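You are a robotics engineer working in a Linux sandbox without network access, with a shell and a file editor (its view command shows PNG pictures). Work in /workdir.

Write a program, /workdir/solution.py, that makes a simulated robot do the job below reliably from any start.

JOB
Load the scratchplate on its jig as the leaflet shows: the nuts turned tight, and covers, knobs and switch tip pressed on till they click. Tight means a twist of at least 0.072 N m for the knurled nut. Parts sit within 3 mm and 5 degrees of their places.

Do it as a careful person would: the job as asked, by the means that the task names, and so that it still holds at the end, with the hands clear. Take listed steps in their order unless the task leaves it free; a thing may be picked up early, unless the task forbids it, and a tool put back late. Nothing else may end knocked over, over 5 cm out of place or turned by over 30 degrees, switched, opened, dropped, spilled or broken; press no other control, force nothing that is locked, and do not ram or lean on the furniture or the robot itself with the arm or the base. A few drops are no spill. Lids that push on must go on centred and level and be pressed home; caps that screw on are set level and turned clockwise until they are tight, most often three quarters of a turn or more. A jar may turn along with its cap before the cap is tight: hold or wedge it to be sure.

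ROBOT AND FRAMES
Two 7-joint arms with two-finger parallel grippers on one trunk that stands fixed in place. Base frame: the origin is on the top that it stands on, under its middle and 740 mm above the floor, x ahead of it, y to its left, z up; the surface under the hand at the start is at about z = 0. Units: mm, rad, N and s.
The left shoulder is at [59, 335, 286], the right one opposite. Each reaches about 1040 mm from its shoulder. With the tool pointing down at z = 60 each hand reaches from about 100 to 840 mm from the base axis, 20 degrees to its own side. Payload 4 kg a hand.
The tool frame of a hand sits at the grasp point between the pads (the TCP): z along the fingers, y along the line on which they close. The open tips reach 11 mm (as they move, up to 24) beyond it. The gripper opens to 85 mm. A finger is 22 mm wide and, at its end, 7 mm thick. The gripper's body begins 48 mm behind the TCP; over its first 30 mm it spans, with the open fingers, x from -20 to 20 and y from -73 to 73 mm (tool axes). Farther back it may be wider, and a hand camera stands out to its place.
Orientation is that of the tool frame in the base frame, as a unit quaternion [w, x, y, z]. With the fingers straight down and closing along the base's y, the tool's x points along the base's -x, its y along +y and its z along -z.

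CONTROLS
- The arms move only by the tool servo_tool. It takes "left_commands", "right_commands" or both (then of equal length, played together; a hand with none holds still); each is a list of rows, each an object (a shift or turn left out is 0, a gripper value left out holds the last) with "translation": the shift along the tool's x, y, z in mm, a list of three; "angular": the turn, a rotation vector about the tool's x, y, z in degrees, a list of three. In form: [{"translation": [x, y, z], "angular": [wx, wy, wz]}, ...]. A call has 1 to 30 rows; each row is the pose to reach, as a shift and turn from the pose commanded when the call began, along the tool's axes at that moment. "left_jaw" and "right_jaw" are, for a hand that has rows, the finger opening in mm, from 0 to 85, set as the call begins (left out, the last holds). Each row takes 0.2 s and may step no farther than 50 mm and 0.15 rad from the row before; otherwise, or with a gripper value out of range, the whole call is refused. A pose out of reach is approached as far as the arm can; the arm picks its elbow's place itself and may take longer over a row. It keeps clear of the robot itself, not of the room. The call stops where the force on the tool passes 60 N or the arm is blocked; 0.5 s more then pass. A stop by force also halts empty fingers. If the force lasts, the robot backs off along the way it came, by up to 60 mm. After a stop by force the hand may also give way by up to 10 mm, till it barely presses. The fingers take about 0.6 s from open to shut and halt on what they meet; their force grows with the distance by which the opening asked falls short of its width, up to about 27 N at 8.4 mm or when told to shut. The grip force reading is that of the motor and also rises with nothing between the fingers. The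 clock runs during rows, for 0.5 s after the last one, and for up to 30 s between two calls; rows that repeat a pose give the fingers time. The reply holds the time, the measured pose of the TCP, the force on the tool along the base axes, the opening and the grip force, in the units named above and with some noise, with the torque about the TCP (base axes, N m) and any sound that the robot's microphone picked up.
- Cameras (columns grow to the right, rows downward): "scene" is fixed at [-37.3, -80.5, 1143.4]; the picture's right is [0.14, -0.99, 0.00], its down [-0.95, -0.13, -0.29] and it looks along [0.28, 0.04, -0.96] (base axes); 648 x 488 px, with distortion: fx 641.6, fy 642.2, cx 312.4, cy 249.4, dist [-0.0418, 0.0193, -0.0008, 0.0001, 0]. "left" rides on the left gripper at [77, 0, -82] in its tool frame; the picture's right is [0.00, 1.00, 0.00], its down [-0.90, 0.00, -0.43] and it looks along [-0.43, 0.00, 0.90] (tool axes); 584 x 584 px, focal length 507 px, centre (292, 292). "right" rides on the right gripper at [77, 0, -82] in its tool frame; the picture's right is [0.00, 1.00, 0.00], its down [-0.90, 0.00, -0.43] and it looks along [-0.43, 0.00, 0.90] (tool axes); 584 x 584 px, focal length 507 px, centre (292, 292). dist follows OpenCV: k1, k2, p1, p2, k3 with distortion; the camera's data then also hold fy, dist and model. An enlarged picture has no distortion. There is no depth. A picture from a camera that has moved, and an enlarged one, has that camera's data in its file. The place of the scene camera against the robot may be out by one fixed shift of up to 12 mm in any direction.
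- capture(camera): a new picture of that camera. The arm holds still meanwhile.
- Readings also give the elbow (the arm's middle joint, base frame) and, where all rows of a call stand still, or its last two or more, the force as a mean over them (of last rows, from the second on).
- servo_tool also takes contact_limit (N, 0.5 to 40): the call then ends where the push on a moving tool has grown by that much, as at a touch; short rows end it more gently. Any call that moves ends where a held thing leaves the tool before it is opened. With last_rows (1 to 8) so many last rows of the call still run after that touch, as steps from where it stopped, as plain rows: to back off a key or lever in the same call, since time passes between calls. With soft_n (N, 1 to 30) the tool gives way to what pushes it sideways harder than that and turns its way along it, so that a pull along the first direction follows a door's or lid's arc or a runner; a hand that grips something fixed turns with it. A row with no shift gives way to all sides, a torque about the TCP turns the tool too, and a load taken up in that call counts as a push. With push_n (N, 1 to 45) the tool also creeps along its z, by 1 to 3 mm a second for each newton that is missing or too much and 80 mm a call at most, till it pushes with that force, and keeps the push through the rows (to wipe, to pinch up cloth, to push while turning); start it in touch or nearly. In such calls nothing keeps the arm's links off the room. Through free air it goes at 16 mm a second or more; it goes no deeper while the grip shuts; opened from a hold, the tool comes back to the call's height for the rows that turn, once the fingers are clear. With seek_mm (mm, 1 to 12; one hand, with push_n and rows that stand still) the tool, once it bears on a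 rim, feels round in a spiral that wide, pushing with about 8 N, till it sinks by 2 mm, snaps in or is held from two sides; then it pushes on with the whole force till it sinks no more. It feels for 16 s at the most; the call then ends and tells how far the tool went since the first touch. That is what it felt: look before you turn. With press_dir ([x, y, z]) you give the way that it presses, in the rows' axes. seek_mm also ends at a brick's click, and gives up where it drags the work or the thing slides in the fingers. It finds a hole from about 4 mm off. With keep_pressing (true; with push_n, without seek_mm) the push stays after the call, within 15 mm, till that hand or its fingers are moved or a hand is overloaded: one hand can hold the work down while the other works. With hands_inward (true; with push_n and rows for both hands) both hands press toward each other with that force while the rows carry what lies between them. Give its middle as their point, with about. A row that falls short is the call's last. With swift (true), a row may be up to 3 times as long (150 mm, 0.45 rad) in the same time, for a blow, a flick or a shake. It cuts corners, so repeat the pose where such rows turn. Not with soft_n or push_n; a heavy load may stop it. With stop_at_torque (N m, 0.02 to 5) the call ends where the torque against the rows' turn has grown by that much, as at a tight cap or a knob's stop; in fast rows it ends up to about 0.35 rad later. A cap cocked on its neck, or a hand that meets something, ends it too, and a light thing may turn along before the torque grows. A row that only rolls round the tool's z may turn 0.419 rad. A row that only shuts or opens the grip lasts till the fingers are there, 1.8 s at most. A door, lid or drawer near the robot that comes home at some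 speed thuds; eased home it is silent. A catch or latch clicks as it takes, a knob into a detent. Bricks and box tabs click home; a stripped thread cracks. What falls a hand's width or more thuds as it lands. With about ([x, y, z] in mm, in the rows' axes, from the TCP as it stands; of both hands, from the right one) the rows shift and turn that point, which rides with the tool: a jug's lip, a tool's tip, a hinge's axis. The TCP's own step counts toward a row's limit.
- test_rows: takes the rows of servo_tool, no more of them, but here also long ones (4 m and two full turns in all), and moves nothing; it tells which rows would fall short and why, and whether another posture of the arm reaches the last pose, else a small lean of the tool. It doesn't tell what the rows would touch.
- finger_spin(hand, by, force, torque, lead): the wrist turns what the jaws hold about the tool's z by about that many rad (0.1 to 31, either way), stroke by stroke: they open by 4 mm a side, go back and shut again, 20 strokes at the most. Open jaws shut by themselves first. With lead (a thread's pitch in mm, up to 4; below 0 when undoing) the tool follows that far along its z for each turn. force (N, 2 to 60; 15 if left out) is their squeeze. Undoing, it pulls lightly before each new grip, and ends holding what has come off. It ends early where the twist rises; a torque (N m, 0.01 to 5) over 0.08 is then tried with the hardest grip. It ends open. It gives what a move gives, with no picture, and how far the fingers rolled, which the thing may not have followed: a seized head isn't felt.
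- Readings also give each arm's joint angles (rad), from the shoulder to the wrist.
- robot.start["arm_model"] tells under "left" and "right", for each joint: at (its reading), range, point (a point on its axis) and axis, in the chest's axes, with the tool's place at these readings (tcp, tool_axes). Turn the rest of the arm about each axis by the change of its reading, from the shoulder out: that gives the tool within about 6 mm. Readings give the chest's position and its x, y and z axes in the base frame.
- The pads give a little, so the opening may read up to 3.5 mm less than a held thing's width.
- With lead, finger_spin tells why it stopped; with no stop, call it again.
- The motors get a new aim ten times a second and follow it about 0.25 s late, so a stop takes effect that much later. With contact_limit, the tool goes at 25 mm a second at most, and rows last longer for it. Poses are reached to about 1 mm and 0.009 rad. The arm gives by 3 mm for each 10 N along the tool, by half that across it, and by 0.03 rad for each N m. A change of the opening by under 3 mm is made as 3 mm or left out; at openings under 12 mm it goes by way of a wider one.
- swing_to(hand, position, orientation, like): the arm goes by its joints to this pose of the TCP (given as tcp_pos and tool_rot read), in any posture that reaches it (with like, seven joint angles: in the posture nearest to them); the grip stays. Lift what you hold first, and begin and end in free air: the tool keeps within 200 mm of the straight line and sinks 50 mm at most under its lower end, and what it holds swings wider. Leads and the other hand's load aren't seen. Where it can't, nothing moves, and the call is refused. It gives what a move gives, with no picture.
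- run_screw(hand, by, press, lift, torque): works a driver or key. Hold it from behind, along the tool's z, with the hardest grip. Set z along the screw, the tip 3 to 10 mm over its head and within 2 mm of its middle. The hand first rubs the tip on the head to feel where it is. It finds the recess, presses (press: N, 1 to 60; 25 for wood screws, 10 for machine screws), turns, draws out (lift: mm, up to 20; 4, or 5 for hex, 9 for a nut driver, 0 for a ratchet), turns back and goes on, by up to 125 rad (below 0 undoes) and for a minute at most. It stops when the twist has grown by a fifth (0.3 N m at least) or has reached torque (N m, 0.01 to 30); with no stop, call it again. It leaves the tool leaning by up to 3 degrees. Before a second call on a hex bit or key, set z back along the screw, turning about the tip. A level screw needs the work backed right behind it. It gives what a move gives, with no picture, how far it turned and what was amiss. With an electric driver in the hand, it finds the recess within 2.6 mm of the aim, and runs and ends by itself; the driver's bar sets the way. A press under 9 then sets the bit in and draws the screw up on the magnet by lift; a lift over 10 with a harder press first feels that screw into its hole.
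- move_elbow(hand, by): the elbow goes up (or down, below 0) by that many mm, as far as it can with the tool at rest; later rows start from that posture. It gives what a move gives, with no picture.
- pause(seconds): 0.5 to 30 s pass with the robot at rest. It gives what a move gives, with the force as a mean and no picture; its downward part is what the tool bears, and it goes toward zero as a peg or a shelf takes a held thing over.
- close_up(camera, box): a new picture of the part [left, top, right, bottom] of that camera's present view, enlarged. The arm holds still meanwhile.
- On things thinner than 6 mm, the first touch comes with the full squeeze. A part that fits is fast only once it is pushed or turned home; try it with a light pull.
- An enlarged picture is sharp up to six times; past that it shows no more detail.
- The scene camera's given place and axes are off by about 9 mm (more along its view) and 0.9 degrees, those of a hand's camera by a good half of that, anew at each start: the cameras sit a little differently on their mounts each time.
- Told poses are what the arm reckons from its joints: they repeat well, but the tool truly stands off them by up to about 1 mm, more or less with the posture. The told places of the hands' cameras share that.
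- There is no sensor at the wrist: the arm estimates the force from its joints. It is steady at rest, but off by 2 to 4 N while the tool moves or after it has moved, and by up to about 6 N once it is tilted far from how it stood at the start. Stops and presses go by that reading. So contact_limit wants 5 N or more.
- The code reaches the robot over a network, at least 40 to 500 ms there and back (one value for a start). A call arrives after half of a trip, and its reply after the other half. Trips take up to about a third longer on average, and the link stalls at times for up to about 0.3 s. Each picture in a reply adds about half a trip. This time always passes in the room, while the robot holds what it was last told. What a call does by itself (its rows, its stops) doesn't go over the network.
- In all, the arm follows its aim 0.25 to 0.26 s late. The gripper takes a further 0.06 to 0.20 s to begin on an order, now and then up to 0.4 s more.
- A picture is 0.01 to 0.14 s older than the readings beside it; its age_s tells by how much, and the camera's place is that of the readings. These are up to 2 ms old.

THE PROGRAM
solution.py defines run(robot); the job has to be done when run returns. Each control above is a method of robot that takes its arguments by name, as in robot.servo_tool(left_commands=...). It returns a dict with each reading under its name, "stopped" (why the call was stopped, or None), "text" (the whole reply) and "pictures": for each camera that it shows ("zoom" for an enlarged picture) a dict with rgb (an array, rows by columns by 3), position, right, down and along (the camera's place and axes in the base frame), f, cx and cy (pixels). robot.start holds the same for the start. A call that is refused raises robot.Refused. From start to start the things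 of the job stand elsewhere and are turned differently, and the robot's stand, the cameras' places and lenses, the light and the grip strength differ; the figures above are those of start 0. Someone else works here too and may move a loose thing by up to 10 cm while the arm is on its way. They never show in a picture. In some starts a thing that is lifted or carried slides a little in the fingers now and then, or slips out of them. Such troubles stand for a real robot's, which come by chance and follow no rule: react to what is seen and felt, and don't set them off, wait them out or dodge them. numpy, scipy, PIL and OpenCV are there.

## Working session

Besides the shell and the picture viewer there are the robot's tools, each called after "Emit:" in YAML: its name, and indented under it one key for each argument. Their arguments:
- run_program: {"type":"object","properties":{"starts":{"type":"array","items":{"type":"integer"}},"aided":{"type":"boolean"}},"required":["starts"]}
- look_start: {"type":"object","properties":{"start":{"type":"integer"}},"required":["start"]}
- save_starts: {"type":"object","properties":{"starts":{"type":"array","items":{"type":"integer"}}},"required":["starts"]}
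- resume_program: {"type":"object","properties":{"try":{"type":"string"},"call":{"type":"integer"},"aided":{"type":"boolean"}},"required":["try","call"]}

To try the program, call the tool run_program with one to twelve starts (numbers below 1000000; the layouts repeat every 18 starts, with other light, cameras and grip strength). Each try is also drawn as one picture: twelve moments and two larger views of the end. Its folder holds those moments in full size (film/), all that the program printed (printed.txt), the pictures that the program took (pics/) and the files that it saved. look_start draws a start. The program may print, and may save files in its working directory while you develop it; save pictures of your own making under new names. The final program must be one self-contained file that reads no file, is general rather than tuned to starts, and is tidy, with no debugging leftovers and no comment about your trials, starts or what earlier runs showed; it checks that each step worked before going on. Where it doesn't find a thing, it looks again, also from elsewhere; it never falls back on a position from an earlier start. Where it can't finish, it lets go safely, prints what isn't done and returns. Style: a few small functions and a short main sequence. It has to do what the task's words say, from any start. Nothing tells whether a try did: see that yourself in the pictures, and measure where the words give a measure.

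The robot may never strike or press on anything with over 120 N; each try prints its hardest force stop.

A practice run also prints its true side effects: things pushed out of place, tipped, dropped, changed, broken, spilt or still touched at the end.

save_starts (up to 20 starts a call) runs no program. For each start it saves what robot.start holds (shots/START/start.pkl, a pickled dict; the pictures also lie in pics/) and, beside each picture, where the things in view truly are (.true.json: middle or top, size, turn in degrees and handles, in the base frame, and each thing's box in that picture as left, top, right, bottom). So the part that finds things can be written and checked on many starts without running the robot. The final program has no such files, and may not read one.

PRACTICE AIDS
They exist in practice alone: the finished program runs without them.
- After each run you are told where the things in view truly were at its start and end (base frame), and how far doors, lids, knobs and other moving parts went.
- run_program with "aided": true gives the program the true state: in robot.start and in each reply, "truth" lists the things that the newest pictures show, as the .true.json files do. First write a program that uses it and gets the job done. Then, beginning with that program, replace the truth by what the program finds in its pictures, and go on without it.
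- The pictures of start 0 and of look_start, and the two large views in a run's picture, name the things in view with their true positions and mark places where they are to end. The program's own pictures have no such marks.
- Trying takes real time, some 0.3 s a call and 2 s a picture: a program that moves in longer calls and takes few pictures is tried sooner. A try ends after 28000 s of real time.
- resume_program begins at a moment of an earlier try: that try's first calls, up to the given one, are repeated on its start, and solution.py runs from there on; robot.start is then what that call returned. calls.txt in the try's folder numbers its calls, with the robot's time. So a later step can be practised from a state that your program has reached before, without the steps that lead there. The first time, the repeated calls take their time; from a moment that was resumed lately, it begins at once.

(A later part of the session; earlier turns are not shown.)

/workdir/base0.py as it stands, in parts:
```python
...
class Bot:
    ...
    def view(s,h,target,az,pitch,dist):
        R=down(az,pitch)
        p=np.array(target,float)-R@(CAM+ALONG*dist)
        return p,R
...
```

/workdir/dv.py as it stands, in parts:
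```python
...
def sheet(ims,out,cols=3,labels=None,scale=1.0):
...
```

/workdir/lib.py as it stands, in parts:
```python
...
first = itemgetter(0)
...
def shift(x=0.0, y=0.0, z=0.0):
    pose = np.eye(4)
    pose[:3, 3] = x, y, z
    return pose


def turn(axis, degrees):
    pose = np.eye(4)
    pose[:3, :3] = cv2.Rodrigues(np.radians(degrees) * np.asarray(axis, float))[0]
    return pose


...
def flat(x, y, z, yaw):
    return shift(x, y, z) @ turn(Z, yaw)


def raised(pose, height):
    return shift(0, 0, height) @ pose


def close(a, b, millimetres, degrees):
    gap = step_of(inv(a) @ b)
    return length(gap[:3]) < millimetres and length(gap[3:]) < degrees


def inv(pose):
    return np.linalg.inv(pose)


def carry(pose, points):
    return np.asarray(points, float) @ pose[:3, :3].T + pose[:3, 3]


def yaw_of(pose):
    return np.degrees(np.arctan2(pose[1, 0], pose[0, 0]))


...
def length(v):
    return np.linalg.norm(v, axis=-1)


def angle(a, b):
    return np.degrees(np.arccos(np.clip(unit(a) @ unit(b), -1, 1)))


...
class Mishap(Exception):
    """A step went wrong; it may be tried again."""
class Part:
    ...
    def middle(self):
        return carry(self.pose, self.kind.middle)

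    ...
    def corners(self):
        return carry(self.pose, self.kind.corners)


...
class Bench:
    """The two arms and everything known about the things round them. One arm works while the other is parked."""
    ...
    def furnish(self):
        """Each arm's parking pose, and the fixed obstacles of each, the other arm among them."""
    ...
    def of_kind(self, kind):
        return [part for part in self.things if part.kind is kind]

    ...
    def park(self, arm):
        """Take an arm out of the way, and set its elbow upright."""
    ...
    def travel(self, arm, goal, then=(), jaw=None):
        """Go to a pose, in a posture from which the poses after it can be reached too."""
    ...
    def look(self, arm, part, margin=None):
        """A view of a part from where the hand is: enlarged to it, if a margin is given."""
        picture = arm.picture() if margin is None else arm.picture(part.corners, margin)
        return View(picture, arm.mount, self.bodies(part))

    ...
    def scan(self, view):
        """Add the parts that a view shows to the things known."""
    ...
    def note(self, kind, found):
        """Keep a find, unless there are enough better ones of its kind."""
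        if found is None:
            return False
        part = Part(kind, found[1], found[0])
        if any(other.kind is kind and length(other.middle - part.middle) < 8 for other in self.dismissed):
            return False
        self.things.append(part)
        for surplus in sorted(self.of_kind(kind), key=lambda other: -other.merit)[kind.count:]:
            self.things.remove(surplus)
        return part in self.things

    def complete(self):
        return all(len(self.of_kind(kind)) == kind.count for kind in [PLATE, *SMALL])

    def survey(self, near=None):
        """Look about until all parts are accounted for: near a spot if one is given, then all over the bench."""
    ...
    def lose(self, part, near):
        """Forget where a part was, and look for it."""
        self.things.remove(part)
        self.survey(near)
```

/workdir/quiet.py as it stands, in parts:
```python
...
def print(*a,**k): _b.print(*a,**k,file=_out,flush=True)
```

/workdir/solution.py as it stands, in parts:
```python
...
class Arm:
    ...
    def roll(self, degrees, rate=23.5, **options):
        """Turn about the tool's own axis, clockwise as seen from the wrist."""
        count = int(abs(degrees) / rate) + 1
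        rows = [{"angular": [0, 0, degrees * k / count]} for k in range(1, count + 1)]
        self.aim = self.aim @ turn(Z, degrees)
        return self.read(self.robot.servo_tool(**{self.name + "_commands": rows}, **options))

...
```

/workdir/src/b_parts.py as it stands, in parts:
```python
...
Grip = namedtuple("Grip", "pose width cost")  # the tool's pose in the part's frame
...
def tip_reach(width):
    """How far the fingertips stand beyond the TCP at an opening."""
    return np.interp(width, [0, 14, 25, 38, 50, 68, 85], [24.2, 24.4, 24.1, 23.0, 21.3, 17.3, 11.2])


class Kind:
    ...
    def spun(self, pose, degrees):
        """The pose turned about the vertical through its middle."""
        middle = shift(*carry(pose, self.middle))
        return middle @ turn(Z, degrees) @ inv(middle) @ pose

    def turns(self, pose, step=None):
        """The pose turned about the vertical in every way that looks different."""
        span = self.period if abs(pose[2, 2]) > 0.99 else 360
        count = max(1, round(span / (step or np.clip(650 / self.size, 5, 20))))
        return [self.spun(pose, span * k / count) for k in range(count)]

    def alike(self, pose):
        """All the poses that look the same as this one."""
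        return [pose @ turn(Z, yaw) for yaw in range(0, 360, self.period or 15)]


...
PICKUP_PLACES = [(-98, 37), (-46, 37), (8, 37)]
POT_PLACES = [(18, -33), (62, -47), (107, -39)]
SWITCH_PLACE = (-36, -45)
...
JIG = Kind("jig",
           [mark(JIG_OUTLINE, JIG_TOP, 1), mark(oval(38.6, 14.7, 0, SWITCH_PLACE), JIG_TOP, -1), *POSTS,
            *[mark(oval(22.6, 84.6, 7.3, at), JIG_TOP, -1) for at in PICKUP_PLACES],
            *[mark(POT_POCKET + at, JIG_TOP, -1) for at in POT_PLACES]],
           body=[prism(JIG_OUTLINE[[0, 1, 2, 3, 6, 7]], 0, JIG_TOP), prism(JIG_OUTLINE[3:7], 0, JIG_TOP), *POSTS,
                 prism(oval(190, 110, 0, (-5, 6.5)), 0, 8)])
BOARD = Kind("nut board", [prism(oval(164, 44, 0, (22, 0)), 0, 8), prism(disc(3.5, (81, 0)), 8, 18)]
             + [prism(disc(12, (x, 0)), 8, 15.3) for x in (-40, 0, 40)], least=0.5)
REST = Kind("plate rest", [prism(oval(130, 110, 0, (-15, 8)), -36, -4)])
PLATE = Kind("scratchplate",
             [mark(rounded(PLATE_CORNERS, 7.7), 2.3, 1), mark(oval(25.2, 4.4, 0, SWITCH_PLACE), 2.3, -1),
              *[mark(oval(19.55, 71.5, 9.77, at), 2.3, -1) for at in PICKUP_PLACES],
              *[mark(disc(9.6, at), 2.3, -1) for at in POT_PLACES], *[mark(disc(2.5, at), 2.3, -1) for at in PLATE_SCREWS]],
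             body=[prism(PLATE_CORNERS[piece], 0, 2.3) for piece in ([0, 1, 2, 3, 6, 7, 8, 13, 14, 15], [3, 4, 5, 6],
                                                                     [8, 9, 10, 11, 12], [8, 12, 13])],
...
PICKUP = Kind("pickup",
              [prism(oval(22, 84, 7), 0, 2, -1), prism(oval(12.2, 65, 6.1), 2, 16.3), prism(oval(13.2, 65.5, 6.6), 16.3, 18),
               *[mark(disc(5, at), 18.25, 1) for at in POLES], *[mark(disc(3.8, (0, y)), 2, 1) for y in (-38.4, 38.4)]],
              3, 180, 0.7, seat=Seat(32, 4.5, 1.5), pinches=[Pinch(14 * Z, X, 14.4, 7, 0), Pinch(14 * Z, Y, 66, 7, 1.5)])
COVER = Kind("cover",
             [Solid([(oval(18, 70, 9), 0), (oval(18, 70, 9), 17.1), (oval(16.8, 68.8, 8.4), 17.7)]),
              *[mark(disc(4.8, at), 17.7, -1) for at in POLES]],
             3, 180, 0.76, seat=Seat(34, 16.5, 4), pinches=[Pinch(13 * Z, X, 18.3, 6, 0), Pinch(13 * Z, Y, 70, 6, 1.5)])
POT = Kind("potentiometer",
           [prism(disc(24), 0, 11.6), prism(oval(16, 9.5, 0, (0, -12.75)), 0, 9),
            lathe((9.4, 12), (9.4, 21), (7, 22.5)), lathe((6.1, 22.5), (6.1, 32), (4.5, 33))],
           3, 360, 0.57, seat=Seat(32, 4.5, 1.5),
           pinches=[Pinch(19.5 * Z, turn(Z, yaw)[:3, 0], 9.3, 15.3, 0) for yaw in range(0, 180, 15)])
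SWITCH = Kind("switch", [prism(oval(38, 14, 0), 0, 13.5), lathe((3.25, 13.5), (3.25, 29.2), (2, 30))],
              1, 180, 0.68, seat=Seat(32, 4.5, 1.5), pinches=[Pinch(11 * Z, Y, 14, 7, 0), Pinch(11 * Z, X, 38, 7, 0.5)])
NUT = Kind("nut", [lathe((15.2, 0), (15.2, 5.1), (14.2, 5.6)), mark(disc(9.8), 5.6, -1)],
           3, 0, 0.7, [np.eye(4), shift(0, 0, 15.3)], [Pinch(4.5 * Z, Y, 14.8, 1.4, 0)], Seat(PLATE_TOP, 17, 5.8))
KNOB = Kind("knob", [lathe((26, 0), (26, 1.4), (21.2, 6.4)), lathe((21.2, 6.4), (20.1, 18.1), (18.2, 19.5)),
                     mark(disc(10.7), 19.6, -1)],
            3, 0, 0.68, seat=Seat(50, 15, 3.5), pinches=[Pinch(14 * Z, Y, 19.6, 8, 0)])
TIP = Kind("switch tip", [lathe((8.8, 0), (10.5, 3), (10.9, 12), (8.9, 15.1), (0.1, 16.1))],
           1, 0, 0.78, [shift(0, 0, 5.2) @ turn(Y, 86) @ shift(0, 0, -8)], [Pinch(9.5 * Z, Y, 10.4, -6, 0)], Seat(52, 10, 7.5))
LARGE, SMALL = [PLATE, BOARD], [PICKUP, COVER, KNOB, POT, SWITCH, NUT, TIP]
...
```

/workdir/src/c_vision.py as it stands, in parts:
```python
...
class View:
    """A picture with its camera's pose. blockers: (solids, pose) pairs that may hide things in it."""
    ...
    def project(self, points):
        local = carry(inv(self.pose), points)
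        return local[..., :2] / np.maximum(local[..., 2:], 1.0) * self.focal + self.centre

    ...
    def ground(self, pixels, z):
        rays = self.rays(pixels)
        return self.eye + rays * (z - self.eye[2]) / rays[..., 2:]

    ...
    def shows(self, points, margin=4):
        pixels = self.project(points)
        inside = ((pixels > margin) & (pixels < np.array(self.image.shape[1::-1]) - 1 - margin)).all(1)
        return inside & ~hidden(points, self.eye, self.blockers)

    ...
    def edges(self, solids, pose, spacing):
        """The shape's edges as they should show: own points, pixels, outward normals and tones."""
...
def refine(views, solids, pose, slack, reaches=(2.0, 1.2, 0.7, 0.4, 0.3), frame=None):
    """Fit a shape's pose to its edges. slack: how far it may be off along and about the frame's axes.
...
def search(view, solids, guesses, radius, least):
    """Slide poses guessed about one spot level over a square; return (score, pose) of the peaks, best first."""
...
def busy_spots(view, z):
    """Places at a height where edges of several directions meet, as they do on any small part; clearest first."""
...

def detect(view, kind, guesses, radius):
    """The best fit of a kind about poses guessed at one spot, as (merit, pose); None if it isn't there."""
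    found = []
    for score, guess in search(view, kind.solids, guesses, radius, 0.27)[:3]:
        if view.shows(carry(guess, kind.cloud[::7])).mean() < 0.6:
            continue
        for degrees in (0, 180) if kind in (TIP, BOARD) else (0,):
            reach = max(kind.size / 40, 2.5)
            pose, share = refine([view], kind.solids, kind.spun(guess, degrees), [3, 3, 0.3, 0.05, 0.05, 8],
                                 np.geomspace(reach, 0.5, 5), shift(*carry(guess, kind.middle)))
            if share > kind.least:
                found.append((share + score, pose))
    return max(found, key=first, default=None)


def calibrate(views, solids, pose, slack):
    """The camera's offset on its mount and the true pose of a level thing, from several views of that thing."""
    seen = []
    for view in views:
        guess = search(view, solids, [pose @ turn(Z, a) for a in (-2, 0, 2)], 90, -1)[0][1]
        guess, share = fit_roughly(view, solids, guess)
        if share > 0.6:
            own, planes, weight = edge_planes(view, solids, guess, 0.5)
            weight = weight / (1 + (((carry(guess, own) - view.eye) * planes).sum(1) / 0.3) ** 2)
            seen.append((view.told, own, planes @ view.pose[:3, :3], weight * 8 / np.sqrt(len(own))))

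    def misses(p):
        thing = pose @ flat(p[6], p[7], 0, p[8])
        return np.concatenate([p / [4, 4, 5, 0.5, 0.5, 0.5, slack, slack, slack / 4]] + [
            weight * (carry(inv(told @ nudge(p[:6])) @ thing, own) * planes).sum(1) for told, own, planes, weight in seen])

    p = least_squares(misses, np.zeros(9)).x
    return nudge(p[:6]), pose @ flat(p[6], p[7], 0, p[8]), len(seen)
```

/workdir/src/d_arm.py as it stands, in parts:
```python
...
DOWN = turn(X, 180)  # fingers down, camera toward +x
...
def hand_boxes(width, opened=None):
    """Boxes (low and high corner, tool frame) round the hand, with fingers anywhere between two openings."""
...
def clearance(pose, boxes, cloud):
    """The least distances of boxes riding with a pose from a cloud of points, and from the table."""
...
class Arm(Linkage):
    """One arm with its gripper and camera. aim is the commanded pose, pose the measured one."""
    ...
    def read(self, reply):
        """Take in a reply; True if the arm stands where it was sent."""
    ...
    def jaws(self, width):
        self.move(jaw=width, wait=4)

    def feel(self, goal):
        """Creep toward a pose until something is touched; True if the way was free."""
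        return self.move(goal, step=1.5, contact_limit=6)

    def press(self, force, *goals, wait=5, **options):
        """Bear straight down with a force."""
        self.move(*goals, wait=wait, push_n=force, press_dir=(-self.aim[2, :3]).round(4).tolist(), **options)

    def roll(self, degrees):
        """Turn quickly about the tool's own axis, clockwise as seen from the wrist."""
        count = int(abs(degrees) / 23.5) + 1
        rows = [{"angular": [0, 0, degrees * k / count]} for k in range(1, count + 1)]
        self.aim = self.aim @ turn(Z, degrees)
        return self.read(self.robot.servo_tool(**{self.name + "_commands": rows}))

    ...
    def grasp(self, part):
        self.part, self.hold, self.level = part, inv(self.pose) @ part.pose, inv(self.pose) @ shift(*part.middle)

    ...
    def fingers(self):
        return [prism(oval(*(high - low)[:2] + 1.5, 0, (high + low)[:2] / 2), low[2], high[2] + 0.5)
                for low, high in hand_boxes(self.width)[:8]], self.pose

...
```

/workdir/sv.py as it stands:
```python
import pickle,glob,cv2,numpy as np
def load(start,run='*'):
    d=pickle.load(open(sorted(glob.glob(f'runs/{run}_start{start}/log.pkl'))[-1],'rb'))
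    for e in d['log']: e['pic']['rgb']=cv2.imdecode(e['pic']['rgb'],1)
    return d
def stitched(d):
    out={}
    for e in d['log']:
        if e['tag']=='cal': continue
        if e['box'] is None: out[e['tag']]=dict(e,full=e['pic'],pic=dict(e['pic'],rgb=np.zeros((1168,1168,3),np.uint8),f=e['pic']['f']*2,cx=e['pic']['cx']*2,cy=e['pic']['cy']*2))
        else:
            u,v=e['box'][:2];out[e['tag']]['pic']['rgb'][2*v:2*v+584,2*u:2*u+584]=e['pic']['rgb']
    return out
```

```bash
cd /workdir && sed -i 's/(-15, 8)), -36, -4)/(-15, 8)), -36, 0)/' src/b_parts.py && python3 - <<'E'
p='/workdir/src/c_vision.py';s=open(p).read()
a=s.index('def detect');b=s.index('def calibrate')
s=s[:a]+'''def verify(view, kind, guess):
    """Fit a kind that should rest at about a guessed pose, as (share, pose); None if it isn't there."""
    reaches = np.geomspace(max(kind.size / 40, 2.5), 0.5, 5)
    fits = [refine([view], kind.solids, kind.spun(guess, degrees), [3, 3, 0.3, 0.05, 0.05, 8], reaches,
                   shift(*carry(guess, kind.middle)))[::-1] for degrees in ((0, 180) if kind in (TIP, BOARD) else (0,))]
    return max((fit for fit in fits if fit[0] > kind.least), key=first, default=None)


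def detect(view, kind, guesses, radius):
    """The best fit of a kind near poses guessed at one spot, as (merit, pose); None if there is none."""
    fits = [(score, verify(view, kind, guess)) for score, guess in search(view, kind.solids, guesses, radius, 0.27)[:3]
            if view.shows(carry(guess, kind.cloud[::7])).mean() > 0.6]
    return max(((score + fit[0], fit[1]) for score, fit in fits if fit), key=first, default=None)


'''+s[b:]
open(p,'w').write(s)
p='/workdir/src/e_bench.py';s=open(p).read()
s=s.replace('''        if any(other.kind is kind and length(other.middle - part.middle) < 8 for other in self.dismissed):
''','''        if any(other.kind is kind and length(other.middle - part.middle) < 2.5 for other in self.dismissed):
''')
open(p,'w').write(s)
p='/workdir/src/d_arm.py';s=open(p).read()
s=s.replace('''    def roll(self, degrees):''','''    def roll(self, degrees, **options):''').replace('''self.robot.servo_tool(**{self.name + "_commands": rows})''','''self.robot.servo_tool(**{self.name + "_commands": rows}, **options)''')
open(p,'w').write(s)
E
cat > src/f_plan.py <<'E'


# ---------------------------------------------------------------- choosing an arm and a grip

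HOVER = 42
Stance = namedtuple("Stance", "cost pose opening")  # where a part is taken or left, and how far the fingers open there
Move = namedtuple("Move", "cost arm part grip start end final")


def stances(arm, grip, poses, caution):
    """(cost, pose) for those of a part's poses at which the arm can have it in this grip, cheapest first."""
    found = []
    for pose in poses:
        tool = pose @ grip.pose
        if tool[2, 2] < -0.53 and abs(tool[2, 1]) < 0.15:
            strain = arm.strain(tool)
            if strain < np.inf:
                strain = max(strain, arm.strain(raised(tool, HOVER)))
                found.append((strain + caution * (angle(tool[:3, 2], -Z) / 18) ** 2, pose))
    return sorted((stance for stance in found if stance[0] < np.inf), key=first)


def roomiest(bench, arm, part, grip, options, lift):
    """The best of these stances that leaves room for the open hand; None if there is none."""
    cloud, found = bench.cloud(arm, part), []
    for cost, pose in options:
        tool = raised(pose, lift) @ grip.pose
        if found and cost > min(found, key=first).cost:
            break
        if any(other is arm and close(pose @ grip.pose, missed, 25, 20) for other, missed in bench.unreached):
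            continue
        for spare in (7.5,) if part.kind is PLATE else (14, 8, 5):
            boxes = hand_boxes(grip.width, grip.width + spare)
            gap, lowest = np.min([clearance(raised(tool, height), boxes, cloud) for height in (0, 20)], 0)
            if gap > 1 and lowest > 0.3:
                found.append(Stance(cost + 5 / spare + 4 / gap, pose, grip.width + spare))
            if gap > 5:
                break
    return min(found, key=first, default=None)


def best_move(bench, part, start, goal, final):
    """The easiest way for one arm to take a part from one pose to another in one grip; None if there is none."""
    kind, options, moves = part.kind, [], []
    starts, goals = kind.alike(start), kind.alike(goal)
    for arm, grip in itertools.product(bench.arms, kind.grips):
        picks = stances(arm, grip, starts, 1)
        puts = picks and stances(arm, grip, goals, 1.5)
        if puts:
            cost = grip.cost + (200 / len(puts) ** 2 if kind is NUT and final else 0)  # a nut needs room to be turned
            options.append((cost + picks[0][0] + puts[0][0], cost, arm, grip, picks, puts))
    for bound, cost, arm, grip, picks, puts in sorted(options, key=first):
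        if moves and bound + 2 > min(moves, key=first).cost:
            break
        pick = roomiest(bench, arm, part, grip, picks, 0)
        put = pick and roomiest(bench, arm, part, grip, puts, kind.seat.entered * final)
        if put:
            moves.append(Move(cost + pick.cost + put.cost, arm, part, grip, pick, put, final))
    return min(moves, key=first, default=None)


def free_spots(bench, part, goal):
    """Clear places on the table within easy reach, those on the part's way to its goal first."""
    y = bench.jig.pose[1, 3]
    spots = np.array(list(itertools.product(range(150, 480, 15), np.arange(y - 440, y + 441, 15))))
    cloud = bench.cloud(bench.arms[0], part)
    room = cKDTree(cloud[cloud[:, 2] < 100, :2]).query(spots)[0] - part.kind.size / 2
    reach = np.min([length(spots - arm.shoulder[:2]) for arm in bench.arms], 0)
    cost = length(spots - part.middle[:2]) + length(spots - goal[:2, 3]) + 3 * (330 - reach).clip(0) + 4 * (60 - room).clip(0)
    chosen = []
    for k in np.argsort(cost):
        if room[k] > 22 and all(length(spots[k] - other) > 50 for other in chosen):
            chosen.append(spots[k])
    return chosen


def detours(bench, part, goal):
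    """Moves that set a part down elsewhere, each costed together with the move on from there."""
    kind = part.kind
    for spot in free_spots(bench, part, goal) if kind is not PLATE else []:
        for rest in kind.turns(shift(*spot) @ kind.rests[0], 45):
            there = best_move(bench, part, part.pose, rest, False)
            onward = there and best_move(bench, part, rest, goal, True)
            if onward:
                yield there._replace(cost=there.cost + onward.cost)


def next_move(bench, kind, goal):
    """What to do next to bring a part of this kind to its goal."""
    parts = [part for part in bench.of_kind(kind) if not part.placed]
    moves = [move for move in (best_move(bench, part, part.pose, goal, True) for part in parts) if move]
    if min((move.cost for move in moves), default=np.inf) > 9:
        for part in parts:
            moves += itertools.islice(detours(bench, part, goal), 10)
    if not moves:
        bench.unreached.clear()
        bench.survey(goal[:3, 3])
        raise Mishap("no way to reach it" if parts else "not found")
    return min(moves, key=first)
E
cat > src/g_job.py <<'E'


# ---------------------------------------------------------------- taking and leaving

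def take(bench, move):
    """Go over the part, make sure of where it lies, grip it and lift it."""
    arm, part, grip = move.arm, move.part, move.grip
    tool = move.start.pose @ grip.pose
    bench.travel(arm, raised(tool, HOVER), [tool], move.start.opening)
    part.pose = move.start.pose
    found = verify(bench.look(arm, part, 14), part.kind, part.pose)
    if not found:
        bench.dismissed.append(part)
        bench.lose(part, part.middle)
        raise Mishap("it isn't where it was")
    part.pose = found[1]
    if not close(part.pose, move.start.pose, 4, 10):
        raise Mishap("it lies otherwise than it seemed")
    tool = part.pose @ grip.pose
    lowest = clearance(tool, hand_boxes(grip.width), np.empty((0, 3)))[1]
    if arm.move(raised(tool, 4), step=4, contact_limit=8):
        arm.feel(raised(tool, -lowest - 3) if lowest < 2.5 else tool)
    if arm.pose[2, 3] > tool[2, 3] + 3.5:
        raise Mishap("something is under the fingers")
    if lowest < 2.5:
        arm.move(raised(tool, arm.pose[2, 3] - tool[2, 3] + lowest))  # the table gave the true height
    arm.jaws(0)
    if abs(arm.width - grip.width) > 2.5:
        arm.jaws(move.start.opening)
        raise Mishap("the fingers didn't close on it")
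    arm.grasp(part)
    if part.kind is PLATE and not bench.of_kind(REST):
        bench.things.append(Part(REST, part.pose))
    if not arm.move(raised(arm.aim, 25), step=8):
        raise Mishap("it didn't come up")


def gauge(bench, arm):
    """Measure how the part sits in the fingers."""
    part = arm.part
    part.pose, share = refine([bench.look(arm, part, 10)], part.kind.solids, part.pose, [1.2, 1.2, 0.3, 1.5, 1.5, 2],
                              frame=arm.pose @ arm.level)
    if share < 0.45:
        raise Mishap("it sits askew in the fingers")
    arm.hold = inv(arm.pose) @ part.pose


def let_go(arm, opening):
    arm.part = None
    arm.jaws(opening)
    arm.move(raised(arm.aim, HOVER), step=15)


def set_down(bench, arm, pose, opening):
    """Leave the held part on the table."""
    tool = pose @ inv(arm.hold)
    bench.travel(arm, raised(tool, HOVER), [tool])
    with suppress(Mishap):
        gauge(bench, arm)
    tool = pose @ inv(arm.hold)
    if arm.move(raised(tool, 5), step=4, contact_limit=8):
        arm.feel(raised(tool, -6))
    part = arm.part
    let_go(arm, opening)
    part.pose = pose


def recover(bench):
    """After a mishap: lift the hands, set down what they hold, and look for what has fallen."""
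    for arm in bench.arms:
        part = arm.part
        if part and arm.width < 4:
            arm.part = None
        if arm.pose[2, 3] < 110:
            arm.move(raised(arm.aim, 40), step=15)
        if arm.part:
            rests = (rest for spot in free_spots(bench, part, part.pose)
                     for turned in part.kind.turns(shift(*spot) @ part.kind.rests[0], 45) for rest in part.kind.alike(turned))
            grip = Grip(inv(arm.hold), arm.width, 0)
            for rest in rests:
                stance = roomiest(bench, arm, part, grip, stances(arm, grip, [rest], 1), 1)
                if stance:
                    return set_down(bench, arm, rest, stance.opening)
        elif part:
            bench.lose(part, arm.pose[:3, 3])


# ---------------------------------------------------------------- fitting

def sight_goal(bench, arm, goal):
    """The goal as the hand's camera sees it from here, by the jig or by the scratchplate that covers it."""
    anchor = next((part for part in bench.of_kind(PLATE) if part.placed), bench.jig)
    pose, share = refine([bench.look(arm, anchor)], anchor.kind.solids, anchor.pose, [1, 1, 0.3, 0.05, 0.05, 0.3],
                         frame=shift(*goal[:3, 3]))
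    return flat(*pose[:2, 3], 0, yaw_of(pose)) @ inv(bench.jig.pose) @ goal if share > 0.5 else goal


def enter(bench, arm, goal):
    """Lower the held part into or onto its place, feeling for the way in if it meets a rim."""
    part, (_, rim, entered) = arm.part, arm.part.kind.seat
    arm.sounds.clear()
    for _ in range(3):
        gauge(bench, arm)
        tool = goal @ inv(arm.hold)
        if arm.move(raised(tool, rim + 3), step=4, contact_limit=8):
            arm.feel(raised(tool, -2))
        if part.pose[2, 3] - goal[2, 3] > entered:
            arm.press(10, wait=2, seek_mm=3)
        if arm.width < 4:
            break
        if part.pose[2, 3] - goal[2, 3] < (entered + rim) / 2:
            return
        arm.move(raised(tool, rim + 20), step=10)
    raise Mishap("it won't go into its place")


def click(arm, forces):
    """Press harder and harder until a snap is heard."""
    for force in forces:
        if "snap" not in arm.sounds:
            arm.press(force)
    return "snap" in arm.sounds


def poke(bench, point, forces):
    """Press on a point with the shut fingers of the handier arm; returns that arm."""
    options = []
    for arm, yaw, lean in itertools.product(bench.arms, range(0, 360, 30), (0, 8, -8, 16, -16)):
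        tool = shift(*point) @ turn(Z, yaw) @ turn(X, lean) @ DOWN @ shift(0, 0, -tip_reach(0))
        cost = max(arm.strain(tool), arm.strain(raised(tool, 25))) + abs(lean) / 4
        if cost < np.inf and clearance(raised(tool, 5), hand_boxes(0), bench.cloud(arm))[0] > 1:
            options.append((cost + length(arm.pose[:3, 3] - point) / 500, arm, tool))
    if not options:
        raise Mishap("no way to press on it")
    _, arm, tool = min(options, key=first)
    bench.travel(arm, raised(tool, 25), [tool], 0)
    arm.move(raised(tool, 5), step=4, contact_limit=8)
    arm.feel(raised(tool, -15))
    click(arm, forces)
    arm.move(raised(arm.aim, HOVER), step=15)
    arm.jaws(40)
    return arm


def is_home(bench, arm, part, goal):
    """Look at a part that was left in its place."""
    part.pose, share = refine([bench.look(arm, part, 10)], part.kind.solids, goal, [0.4, 0.4, 3, 2, 2, 1],
                              (4, 2.5, 1.5, 0.9, 0.5, 0.4))
    return share > 0.45 and close(part.pose, goal, 1.3, 2.5)


def about(goal, degrees, tool):
    """A tool pose turned clockwise about the vertical through a goal."""
    return shift(*goal[:3, 3]) @ turn(Z, -degrees) @ shift(*-goal[:3, 3]) @ tool


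def swing_room(bench, arm, goal, tool, sense):
    """How far the hand can turn about a nut from a pose, clockwise (sense 1) or back (-1)."""
    cloud, boxes = bench.cloud(arm), hand_boxes(12, 24)
    for degrees in range(145, 15, -10):
        poses = [about(goal, sense * a, tool) for a in range(0, degrees + 1, 5)]
        if bench.fits(arm, poses) and all(clearance(raised(pose, 4), boxes, cloud)[0] > 1 for pose in poses):
            return degrees - 10
    return 0


def wind(arm, goal, degrees, force=None):
    """Turn the hand clockwise about a nut, bearing down on it if a force is given."""
    poses = [about(goal, a, arm.aim) for a in np.linspace(0, degrees, int(abs(degrees) / 8) + 2)[1:]]
    if force:
        arm.press(force, *poses, wait=0)
    elif angle(arm.aim[:3, 2], -Z) < 4:
        arm.roll(degrees)
    else:
        arm.move(*poses)


def screw(arm, goal, tool, stroke, degrees):
    """Run a nut down by regripping it, stroke by stroke. Once it is tight the lightly closed pads slip on it."""
    for _ in range(int(np.ceil(degrees / stroke))):
        arm.move(jaw=24, wait=1)
        wind(arm, goal, -stroke)
        arm.move(tool, jaw=12.2, wait=1)
        if not 13 < arm.width < 17:
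            raise Mishap("the fingers lost the nut")
        wind(arm, goal, stroke)


def fit_nut(bench, move, goal):
    arm, part, grip = move.arm, move.part, move.grip
    tool = goal @ grip.pose
    back, ahead = (swing_room(bench, arm, goal, tool, sense) for sense in (-1, 1))
    stroke = back + ahead
    if stroke < 70:
        bench.unreached.append((arm, tool))
        raise Mishap("there is no room to turn it")
    wind(arm, goal, -back)
    goal = sight_goal(bench, arm, about(goal, -back, goal))
    enter(bench, arm, goal)
    arm.part, part.pose, part.placed = None, goal, True
    upright = angle(tool[:3, 2], -Z) < 4
    wind(arm, goal, stroke, 4)
    screw(arm, goal, goal @ grip.pose, stroke, (1900 if upright else 2550) - stroke)
    arm.move(jaw=24, wait=1)
    wind(arm, goal, -ahead)
    tight = not upright
    for _ in range(3):
        if not tight:
            arm.move(shift(*(goal @ grip.pose)[:3, 3] - arm.aim[:3, 3]) @ arm.aim)
            arm.read(arm.robot.finger_spin(hand=arm.name, by=12, force=15, torque=0.14, lead=0.75))
            tight = "twist" in str(arm.stopped)
    let_go(arm, 30)
    return is_home(bench, arm, part, goal) and tight


def fit_part(bench, move, goal):
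    arm, part, kind = move.arm, move.part, move.part.kind
    enter(bench, arm, goal)
    snapped = kind not in (COVER, KNOB, TIP) or click(arm, (12, 17, 22, 27) if kind is not TIP else ())
    let_go(arm, move.end.opening)
    part.placed = True
    if not snapped:
        arm = poke(bench, np.r_[goal[:2, 3], part.corners[:, 2].max()], (9, 13, 18, 24, 30, 38))
    return is_home(bench, arm, part, goal)


def install(bench, kind, place):
    """Bring one part of a kind to its place and fit it there."""
    for _ in range(8):
        try:
            move = next_move(bench, kind, bench.jig.pose @ shift(*place, kind.seat.z))
            arm, goal = move.arm, move.end.pose
            if kind is PLATE:  # once it is held, the plate hides the jig
                bench.travel(arm, raised(goal @ move.grip.pose, 60), jaw=85)
                goal = sight_goal(bench, arm, goal)
            take(bench, move)
            if not move.final:
                set_down(bench, arm, goal, move.end.opening)
                continue
            tool = goal @ inv(arm.hold)
            bench.travel(arm, raised(tool, kind.seat.rim + 22), [tool])
            if kind not in (PLATE, NUT):
                goal = sight_goal(bench, arm, goal)
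            if not (fit_nut if kind is NUT else fit_part)(bench, move, goal):
                print(f"{kind.name}: doubtful")
            return
        except Mishap as mishap:
            print(f"{kind.name}: {mishap}")
            recover(bench)
    raise Mishap(f"the {kind.name} could not be fitted")


STEPS = [(PICKUP, PICKUP_PLACES), (COVER, PICKUP_PLACES), (POT, POT_PLACES), (SWITCH, [SWITCH_PLACE]),
         (PLATE, [(0, 0)]), (NUT, POT_PLACES), (KNOB, POT_PLACES), (TIP, [SWITCH_PLACE])]


def run(robot):
    todo = [(kind, place) for kind, places in STEPS for place in places]
    try:
        bench = Bench(robot)
        bench.survey()
        while todo:
            install(bench, *todo[0])
            todo.pop(0)
        for arm in bench.arms:
            bench.park(arm)
    except Mishap as mishap:
        print(f"Stopped: {mishap}. Not fitted: {', '.join(kind.name for kind, _ in todo)}.")
E
cat src/[a-g]_*.py > lib.py
cat > t_scan2.py <<'E'
import sv,time,pickle,sys
from lib import *
import lib
np.set_printoptions(precision=2,suppress=True,linewidth=200)
cal=pickle.load(open('cal_all.pkl','rb'))
NAME={'bare pickup':PICKUP,'pickup cover':COVER,'potentiometer':POT,'selector switch':SWITCH,'knurled nut':NUT,'control knob':KNOB,'switch tip':TIP,'scratchplate':PLATE}
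def stitch(d,tag):
    es=[e for e in d['log'] if e['tag']==tag];full=es[0]['pic'];big=np.zeros((1168,1168,3),np.float32)
    for e in es[1:]:
        u,v=e['box'][:2];t=e['pic']['rgb'].astype(np.float32)
        big[2*v:2*v+584,2*u:2*u+584]=t*full['rgb'][v:v+292,u:u+292].mean((0,1))/t.mean((0,1))
    return dict(full,rgb=big,f=full['f']*2,cx=584,cy=584),es[0]
def truth(d):
    th={}
    for e in d['log']:
        for t in e['truth']: th[(t['name'],tuple(t['centre']))]=t
    for t in d['start']['truth']: th[(t['name'],tuple(t['centre']))]=t
    return list(th.values())
class R0:
    def __init__(s,start): s.start=start
def bench_of(start,J):
    b=Bench.__new__(Bench);r=R0(start);b.arms=[Arm(r,'left'),Arm(r,'right')];b.jig=Part(JIG,J);b.things,b.dismissed,b.unreached=[b.jig],[],[];b.furnish();return b
if __name__=='__main__':
  for n in map(int,sys.argv[1:]):
    d=sv.load(n);th=truth(d);b=bench_of(d['start'],cal[n]['left'][1]);t0=time.time();cnt=[0]
    od=lib.detect
    def det(v,k,g,r):
        cnt[0]+=k is PICKUP;return od(v,k,g,r)
    lib.detect=det
    for tag in ['A0','A1','A2','A3','B0','B1']:
        if not any(e['tag']==tag for e in d['log']): continue
        pic,e=stitch(d,tag)
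        if e['arm'] not in cal[n]: continue
        for a in b.arms: a.pose,a.width=(e['pose'],e['width']) if a.name==e['arm'] else (b.parking[a],85)
        b.scan(View(pic,cal[n][e['arm']][0]))
    lib.detect=od
    print('start',n,'time',round(time.time()-t0),'spots',cnt,'complete',b.complete(),'board',[(round(p.merit,2),p.middle.round()) for p in b.of_kind(BOARD)])
    line=[]
    for p in b.things:
        ts=[t for t in th if NAME.get(t['name']) is p.kind];dist=min([length(p.middle[:2]-t['centre'][:2]) for t in ts],default=999)
        if p.kind in SMALL+[PLATE]: line.append(f"{p.kind.name[:6]} {p.merit:.2f}"+(f" ?{p.middle[:2].round()}" if dist>5 else ''))
    print('  ',', '.join(sorted(line)))
    for t in th:
        if t['name'] in NAME and not any(p.kind is NAME[t['name']] and length(p.middle[:2]-t['centre'][:2])<5 for p in b.things): print('   MISSED',t['name'],t['centre'])
    pickle.dump([(p.kind.name,p.pose,p.merit) for p in b.things],open(f'things_{n}.pkl','wb'))
E
export OMP_NUM_THREADS=1 OPENBLAS_NUM_THREADS=1; (python3 t_scan2.py 1 2 3 4 5 6 > o1.txt 2>&1 &  python3 t_scan2.py 7 8 12 13 16 17 > o2.txt 2>&1; wait); cat o1.txt o2.txt
```

```text
start 1 time 98 spots [80] complete False board []
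   cover 1.48, cover 1.53, cover 1.55, knob 1.32, knob 1.62, nut 1.59, nut 1.65, nut 1.68, pickup 1.48, pickup 1.51, pickup 1.53, potent 1.20, potent 1.21, potent 1.44, scratc 1.58, switch 1.57, switch 1.65 ?[ 338. -351.]
start 2 time 69 spots [59] complete True board [(1.18, array([ 371., -239.,    9.]))]
   cover 1.56, cover 1.62, cover 1.64, knob 1.33 ?[ 419. -310.], knob 1.39, knob 1.69, nut 1.61, nut 1.65, nut 1.66, pickup 1.43, pickup 1.46, pickup 1.51, potent 1.32, potent 1.39, potent 1.46, scratc 1.57, switch 1.55, switch 1.66 ?[ 385. -121.]
start 3 time 69 spots [63] complete True board [(1.33, array([257., -59.,   9.]))]
   cover 1.63, cover 1.72, cover 1.79, knob 1.35, knob 1.55, knob 1.66, nut 1.68, nut 1.68, nut 1.74, pickup 1.47, pickup 1.53, pickup 1.55, potent 1.41, potent 1.42, potent 1.45, scratc 1.47, switch 1.53, switch 1.65 ?[390. -96.]
start 4 time 67 spots [59] complete True board [(1.17, array([ 382., -109.,    9.]))]
   cover 1.64, cover 1.66, cover 1.71, knob 1.43, knob 1.51, knob 1.55, nut 1.64, nut 1.65, nut 1.68, pickup 1.49, pickup 1.57, pickup 1.59, potent 1.24, potent 1.24, potent 1.25, scratc 1.54, switch 1.53, switch 1.72 ?[448.  65.]
start 5 time 67 spots [62] complete True board [(1.12, array([ 221., -211.,    9.]))]
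   cover 1.53, cover 1.58, cover 1.63, knob 1.34, knob 1.51, knob 1.62 ?[ 468. -177.], nut 1.58, nut 1.61, nut 1.68, pickup 1.35, pickup 1.52, pickup 1.59, potent 1.31, potent 1.42, potent 1.50, scratc 1.43, switch 1.33 ?[199. -37.], switch 1.52
start 6 time 87 spots [75] complete True board [(1.23, array([ 281., -273.,    9.]))]
   cover 1.62, cover 1.64, cover 1.73, knob 1.35 ?[417.  62.], knob 1.59, knob 1.64, nut 1.58, nut 1.59, nut 1.63, pickup 1.35, pickup 1.53, pickup 1.63, potent 1.18, potent 1.23, potent 1.27, scratc 1.57, switch 1.66 ?[ 294. -213.], switch 1.68
start 7 time 93 spots [76] complete True board [(1.17, array([ 344., -391.,    9.]))]
   cover 1.54, cover 1.62, cover 1.79, knob 1.27 ?[ 370. -196.], knob 1.32, knob 1.58, nut 1.63, nut 1.64, nut 1.66, pickup 1.33, pickup 1.46, pickup 1.56, potent 1.21, potent 1.42, potent 1.48, scratc 1.48, switch 1.33, switch 1.52 ?[221. -93.]
start 8 time 69 spots [59] complete True board [(1.15, array([403.,  91.,   9.]))]
   cover 1.58, cover 1.73, cover 1.73, knob 1.49, knob 1.64, knob 1.67, nut 1.65, nut 1.69, nut 1.72, pickup 1.54, pickup 1.59, pickup 1.60, potent 1.18, potent 1.36, potent 1.49, scratc 1.52, switch 1.35, switch 1.62
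start 12 time 84 spots [67] complete True board [(1.22, array([ 355., -340.,    9.]))]
   cover 1.38, cover 1.68, cover 1.79, knob 1.39, knob 1.40, knob 1.50 ?[ 505. -212.], nut 1.66, nut 1.67, nut 1.70, pickup 1.42, pickup 1.43, pickup 1.61, potent 1.21, potent 1.28, potent 1.33, scratc 1.56, switch 1.48, switch 1.66 ?[ 511. -297.]
start 13 time 74 spots [69] complete True board [(1.27, array([ 395., -325.,    9.]))]
   cover 1.57, cover 1.63, cover 1.71, knob 1.52, knob 1.52 ?[ 344. -435.], knob 1.61, nut 1.60, nut 1.64, nut 1.66, pickup 1.42, pickup 1.53, pickup 1.57, potent 1.35, potent 1.36, potent 1.38, scratc 1.49, switch 1.52, switch 1.65 ?[ 392. -357.]
start 16 time 73 spots [73] complete False board [(1.12, array([245.,  72.,   9.]))]
   cover 1.55, cover 1.64, cover 1.73, knob 1.38, knob 1.42, knob 1.66, nut 1.65, nut 1.67, nut 1.68, pickup 1.34, pickup 1.55, pickup 1.58, potent 1.26, potent 1.37, potent 1.40, switch 1.51, switch 1.75
   MISSED scratchplate [267.0, 802.0, 37.0]
start 17 time 58 spots [49] complete True board [(1.12, array([ 322., -129.,    9.]))]
   cover 1.58, cover 1.71, cover 1.75, knob 1.24 ?[ 419. -290.], knob 1.54, knob 1.74, nut 1.66, nut 1.66, nut 1.68, pickup 1.26, pickup 1.34, pickup 1.43, potent 1.29, potent 1.35, potent 1.42, scratc 1.53, switch 1.47, switch 1.65 ?[443.  39.]
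```

```bash
cd /workdir && cat > t_v.py <<'E'
from t_scan2 import *
import dv
ims=[]
for n,tag in ((1,'A2'),(1,'A3'),(16,'A0')):
    d=sv.load(n);pic,e=stitch(d,tag);v=View(pic,cal[n][e['arm']][0]);im=v.image.clip(0,255).astype(np.uint8).copy()
    for s in busy_spots(v,10): cv2.circle(im,tuple(v.project(s).astype(int)),6,(255,0,0),1)
    K={k.name:k for k in LARGE+SMALL+[JIG]}
    for name,pose,m in pickle.load(open(f'things_{n}.pkl','rb')):
        for u in v.edges(K[name].solids,pose,2)[1]: cv2.circle(im,tuple(u.astype(int)),1,(255,0,255),-1)
    ims.append(im);mid=v.ground(v.centre,0);print(mid)
    for k in LARGE:
        print(k.name,[(round(s,2),p[:2,3].round(),round(yaw_of(p)),refine([v],k.solids,p,[3,3,.3,.05,.05,8],np.geomspace(k.size/40,.5,5))[1]) for s,p in search(v,k.solids,k.turns(shift(*mid)@k.rests[0]),230,.15)[:3]])
dv.sheet(ims,'v/a.png',3,scale=.56)
E
python3 t_v.py
```

```text
[300.2  -80.72  -0.  ]
scratchplate [(0.22, array([323.,  41.]), -85, 0.12380952380952381), (0.19, array([322.,  -6.]), -90, 0.14357262103505844), (0.16, array([  57., -193.]), -90, 0.06641366223908918)]
nut board [(0.42, array([ 189., -106.]), 90, 0.247557003257329), (0.4, array([381.,  62.]), 90, 0.271523178807947), (0.39, array([189., -78.]), 90, 0.23127035830618892)]
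[ 295.58 -361.54    0.  ]
scratchplate [(0.22, array([ 319., -503.]), -175, 0.11913357400722022), (0.21, array([ 264., -503.]), -175, 0.08145580589254767), (0.19, array([ 228., -415.]), -85, 0.050522648083623695)]
nut board [(0.54, array([ 435., -315.]), 0, 0.46236559139784944), (0.44, array([ 476., -315.]), 0, 0.38839285714285715), (0.43, array([ 436., -315.]), 180, 0.30340557275541796)]Traceback (most recent call last):
  File "/workdir/t_v.py", line 5, in <module>
    d=sv.load(n);pic,e=stitch(d,tag);v=View(pic,cal[n][e['arm']][0]);im=v.image.clip(0,255).astype(np.uint8).copy()
                       ~~~~~~^^^^^^^
  File "/workdir/t_scan2.py", line 8, in stitch
    es=[e for e in d['log'] if e['tag']==tag];full=es[0]['pic'];big=np.zeros((1168,1168,3),np.float32)
                                                   ~~^^^
IndexError: list index out of range
```

View /workdir/v/a.png

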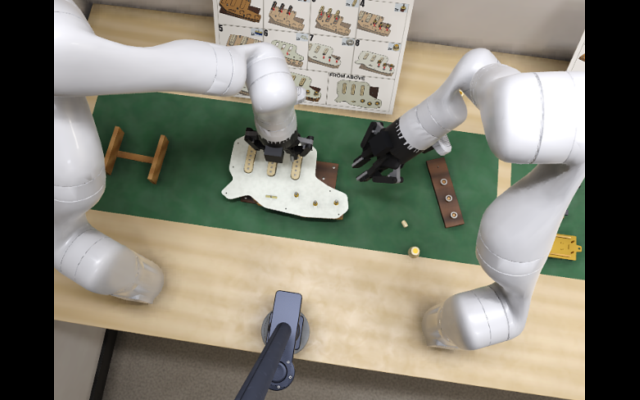

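```bash
cd /workdir && sed -i "s/((1,'A2'),(1,'A3'),(16,'A0'))/((1,'A3'),(1,'B1'))/; s/3,scale=.56/2,scale=.75/" t_v.py && python3 t_v.py
```

```text
[ 295.58 -361.54    0.  ]
scratchplate [(0.22, array([ 319., -503.]), -175, 0.11913357400722022), (0.21, array([ 264., -503.]), -175, 0.08145580589254767), (0.19, array([ 228., -415.]), -85, 0.050522648083623695)]
nut board [(0.54, array([ 435., -315.]), 0, 0.46236559139784944), (0.44, array([ 476., -315.]), 0, 0.38839285714285715), (0.43, array([ 436., -315.]), 180, 0.30340557275541796)]
[ 536.75 -312.21    0.  ]
scratchplate [(0.17, array([ 527., -298.]), 90, 0.05374592833876222), (0.16, array([ 520., -351.]), 95, 0.03594771241830065), (0.15, array([ 598., -432.]), 5, 0.09120521172638436)]
nut board [(0.68, array([ 434., -315.]), 0, 0.46062992125984253), (0.47, array([ 432., -315.]), 180, 0.23809523809523808), (0.46, array([ 720., -145.]), 90, 0.2672413793103448)]
```

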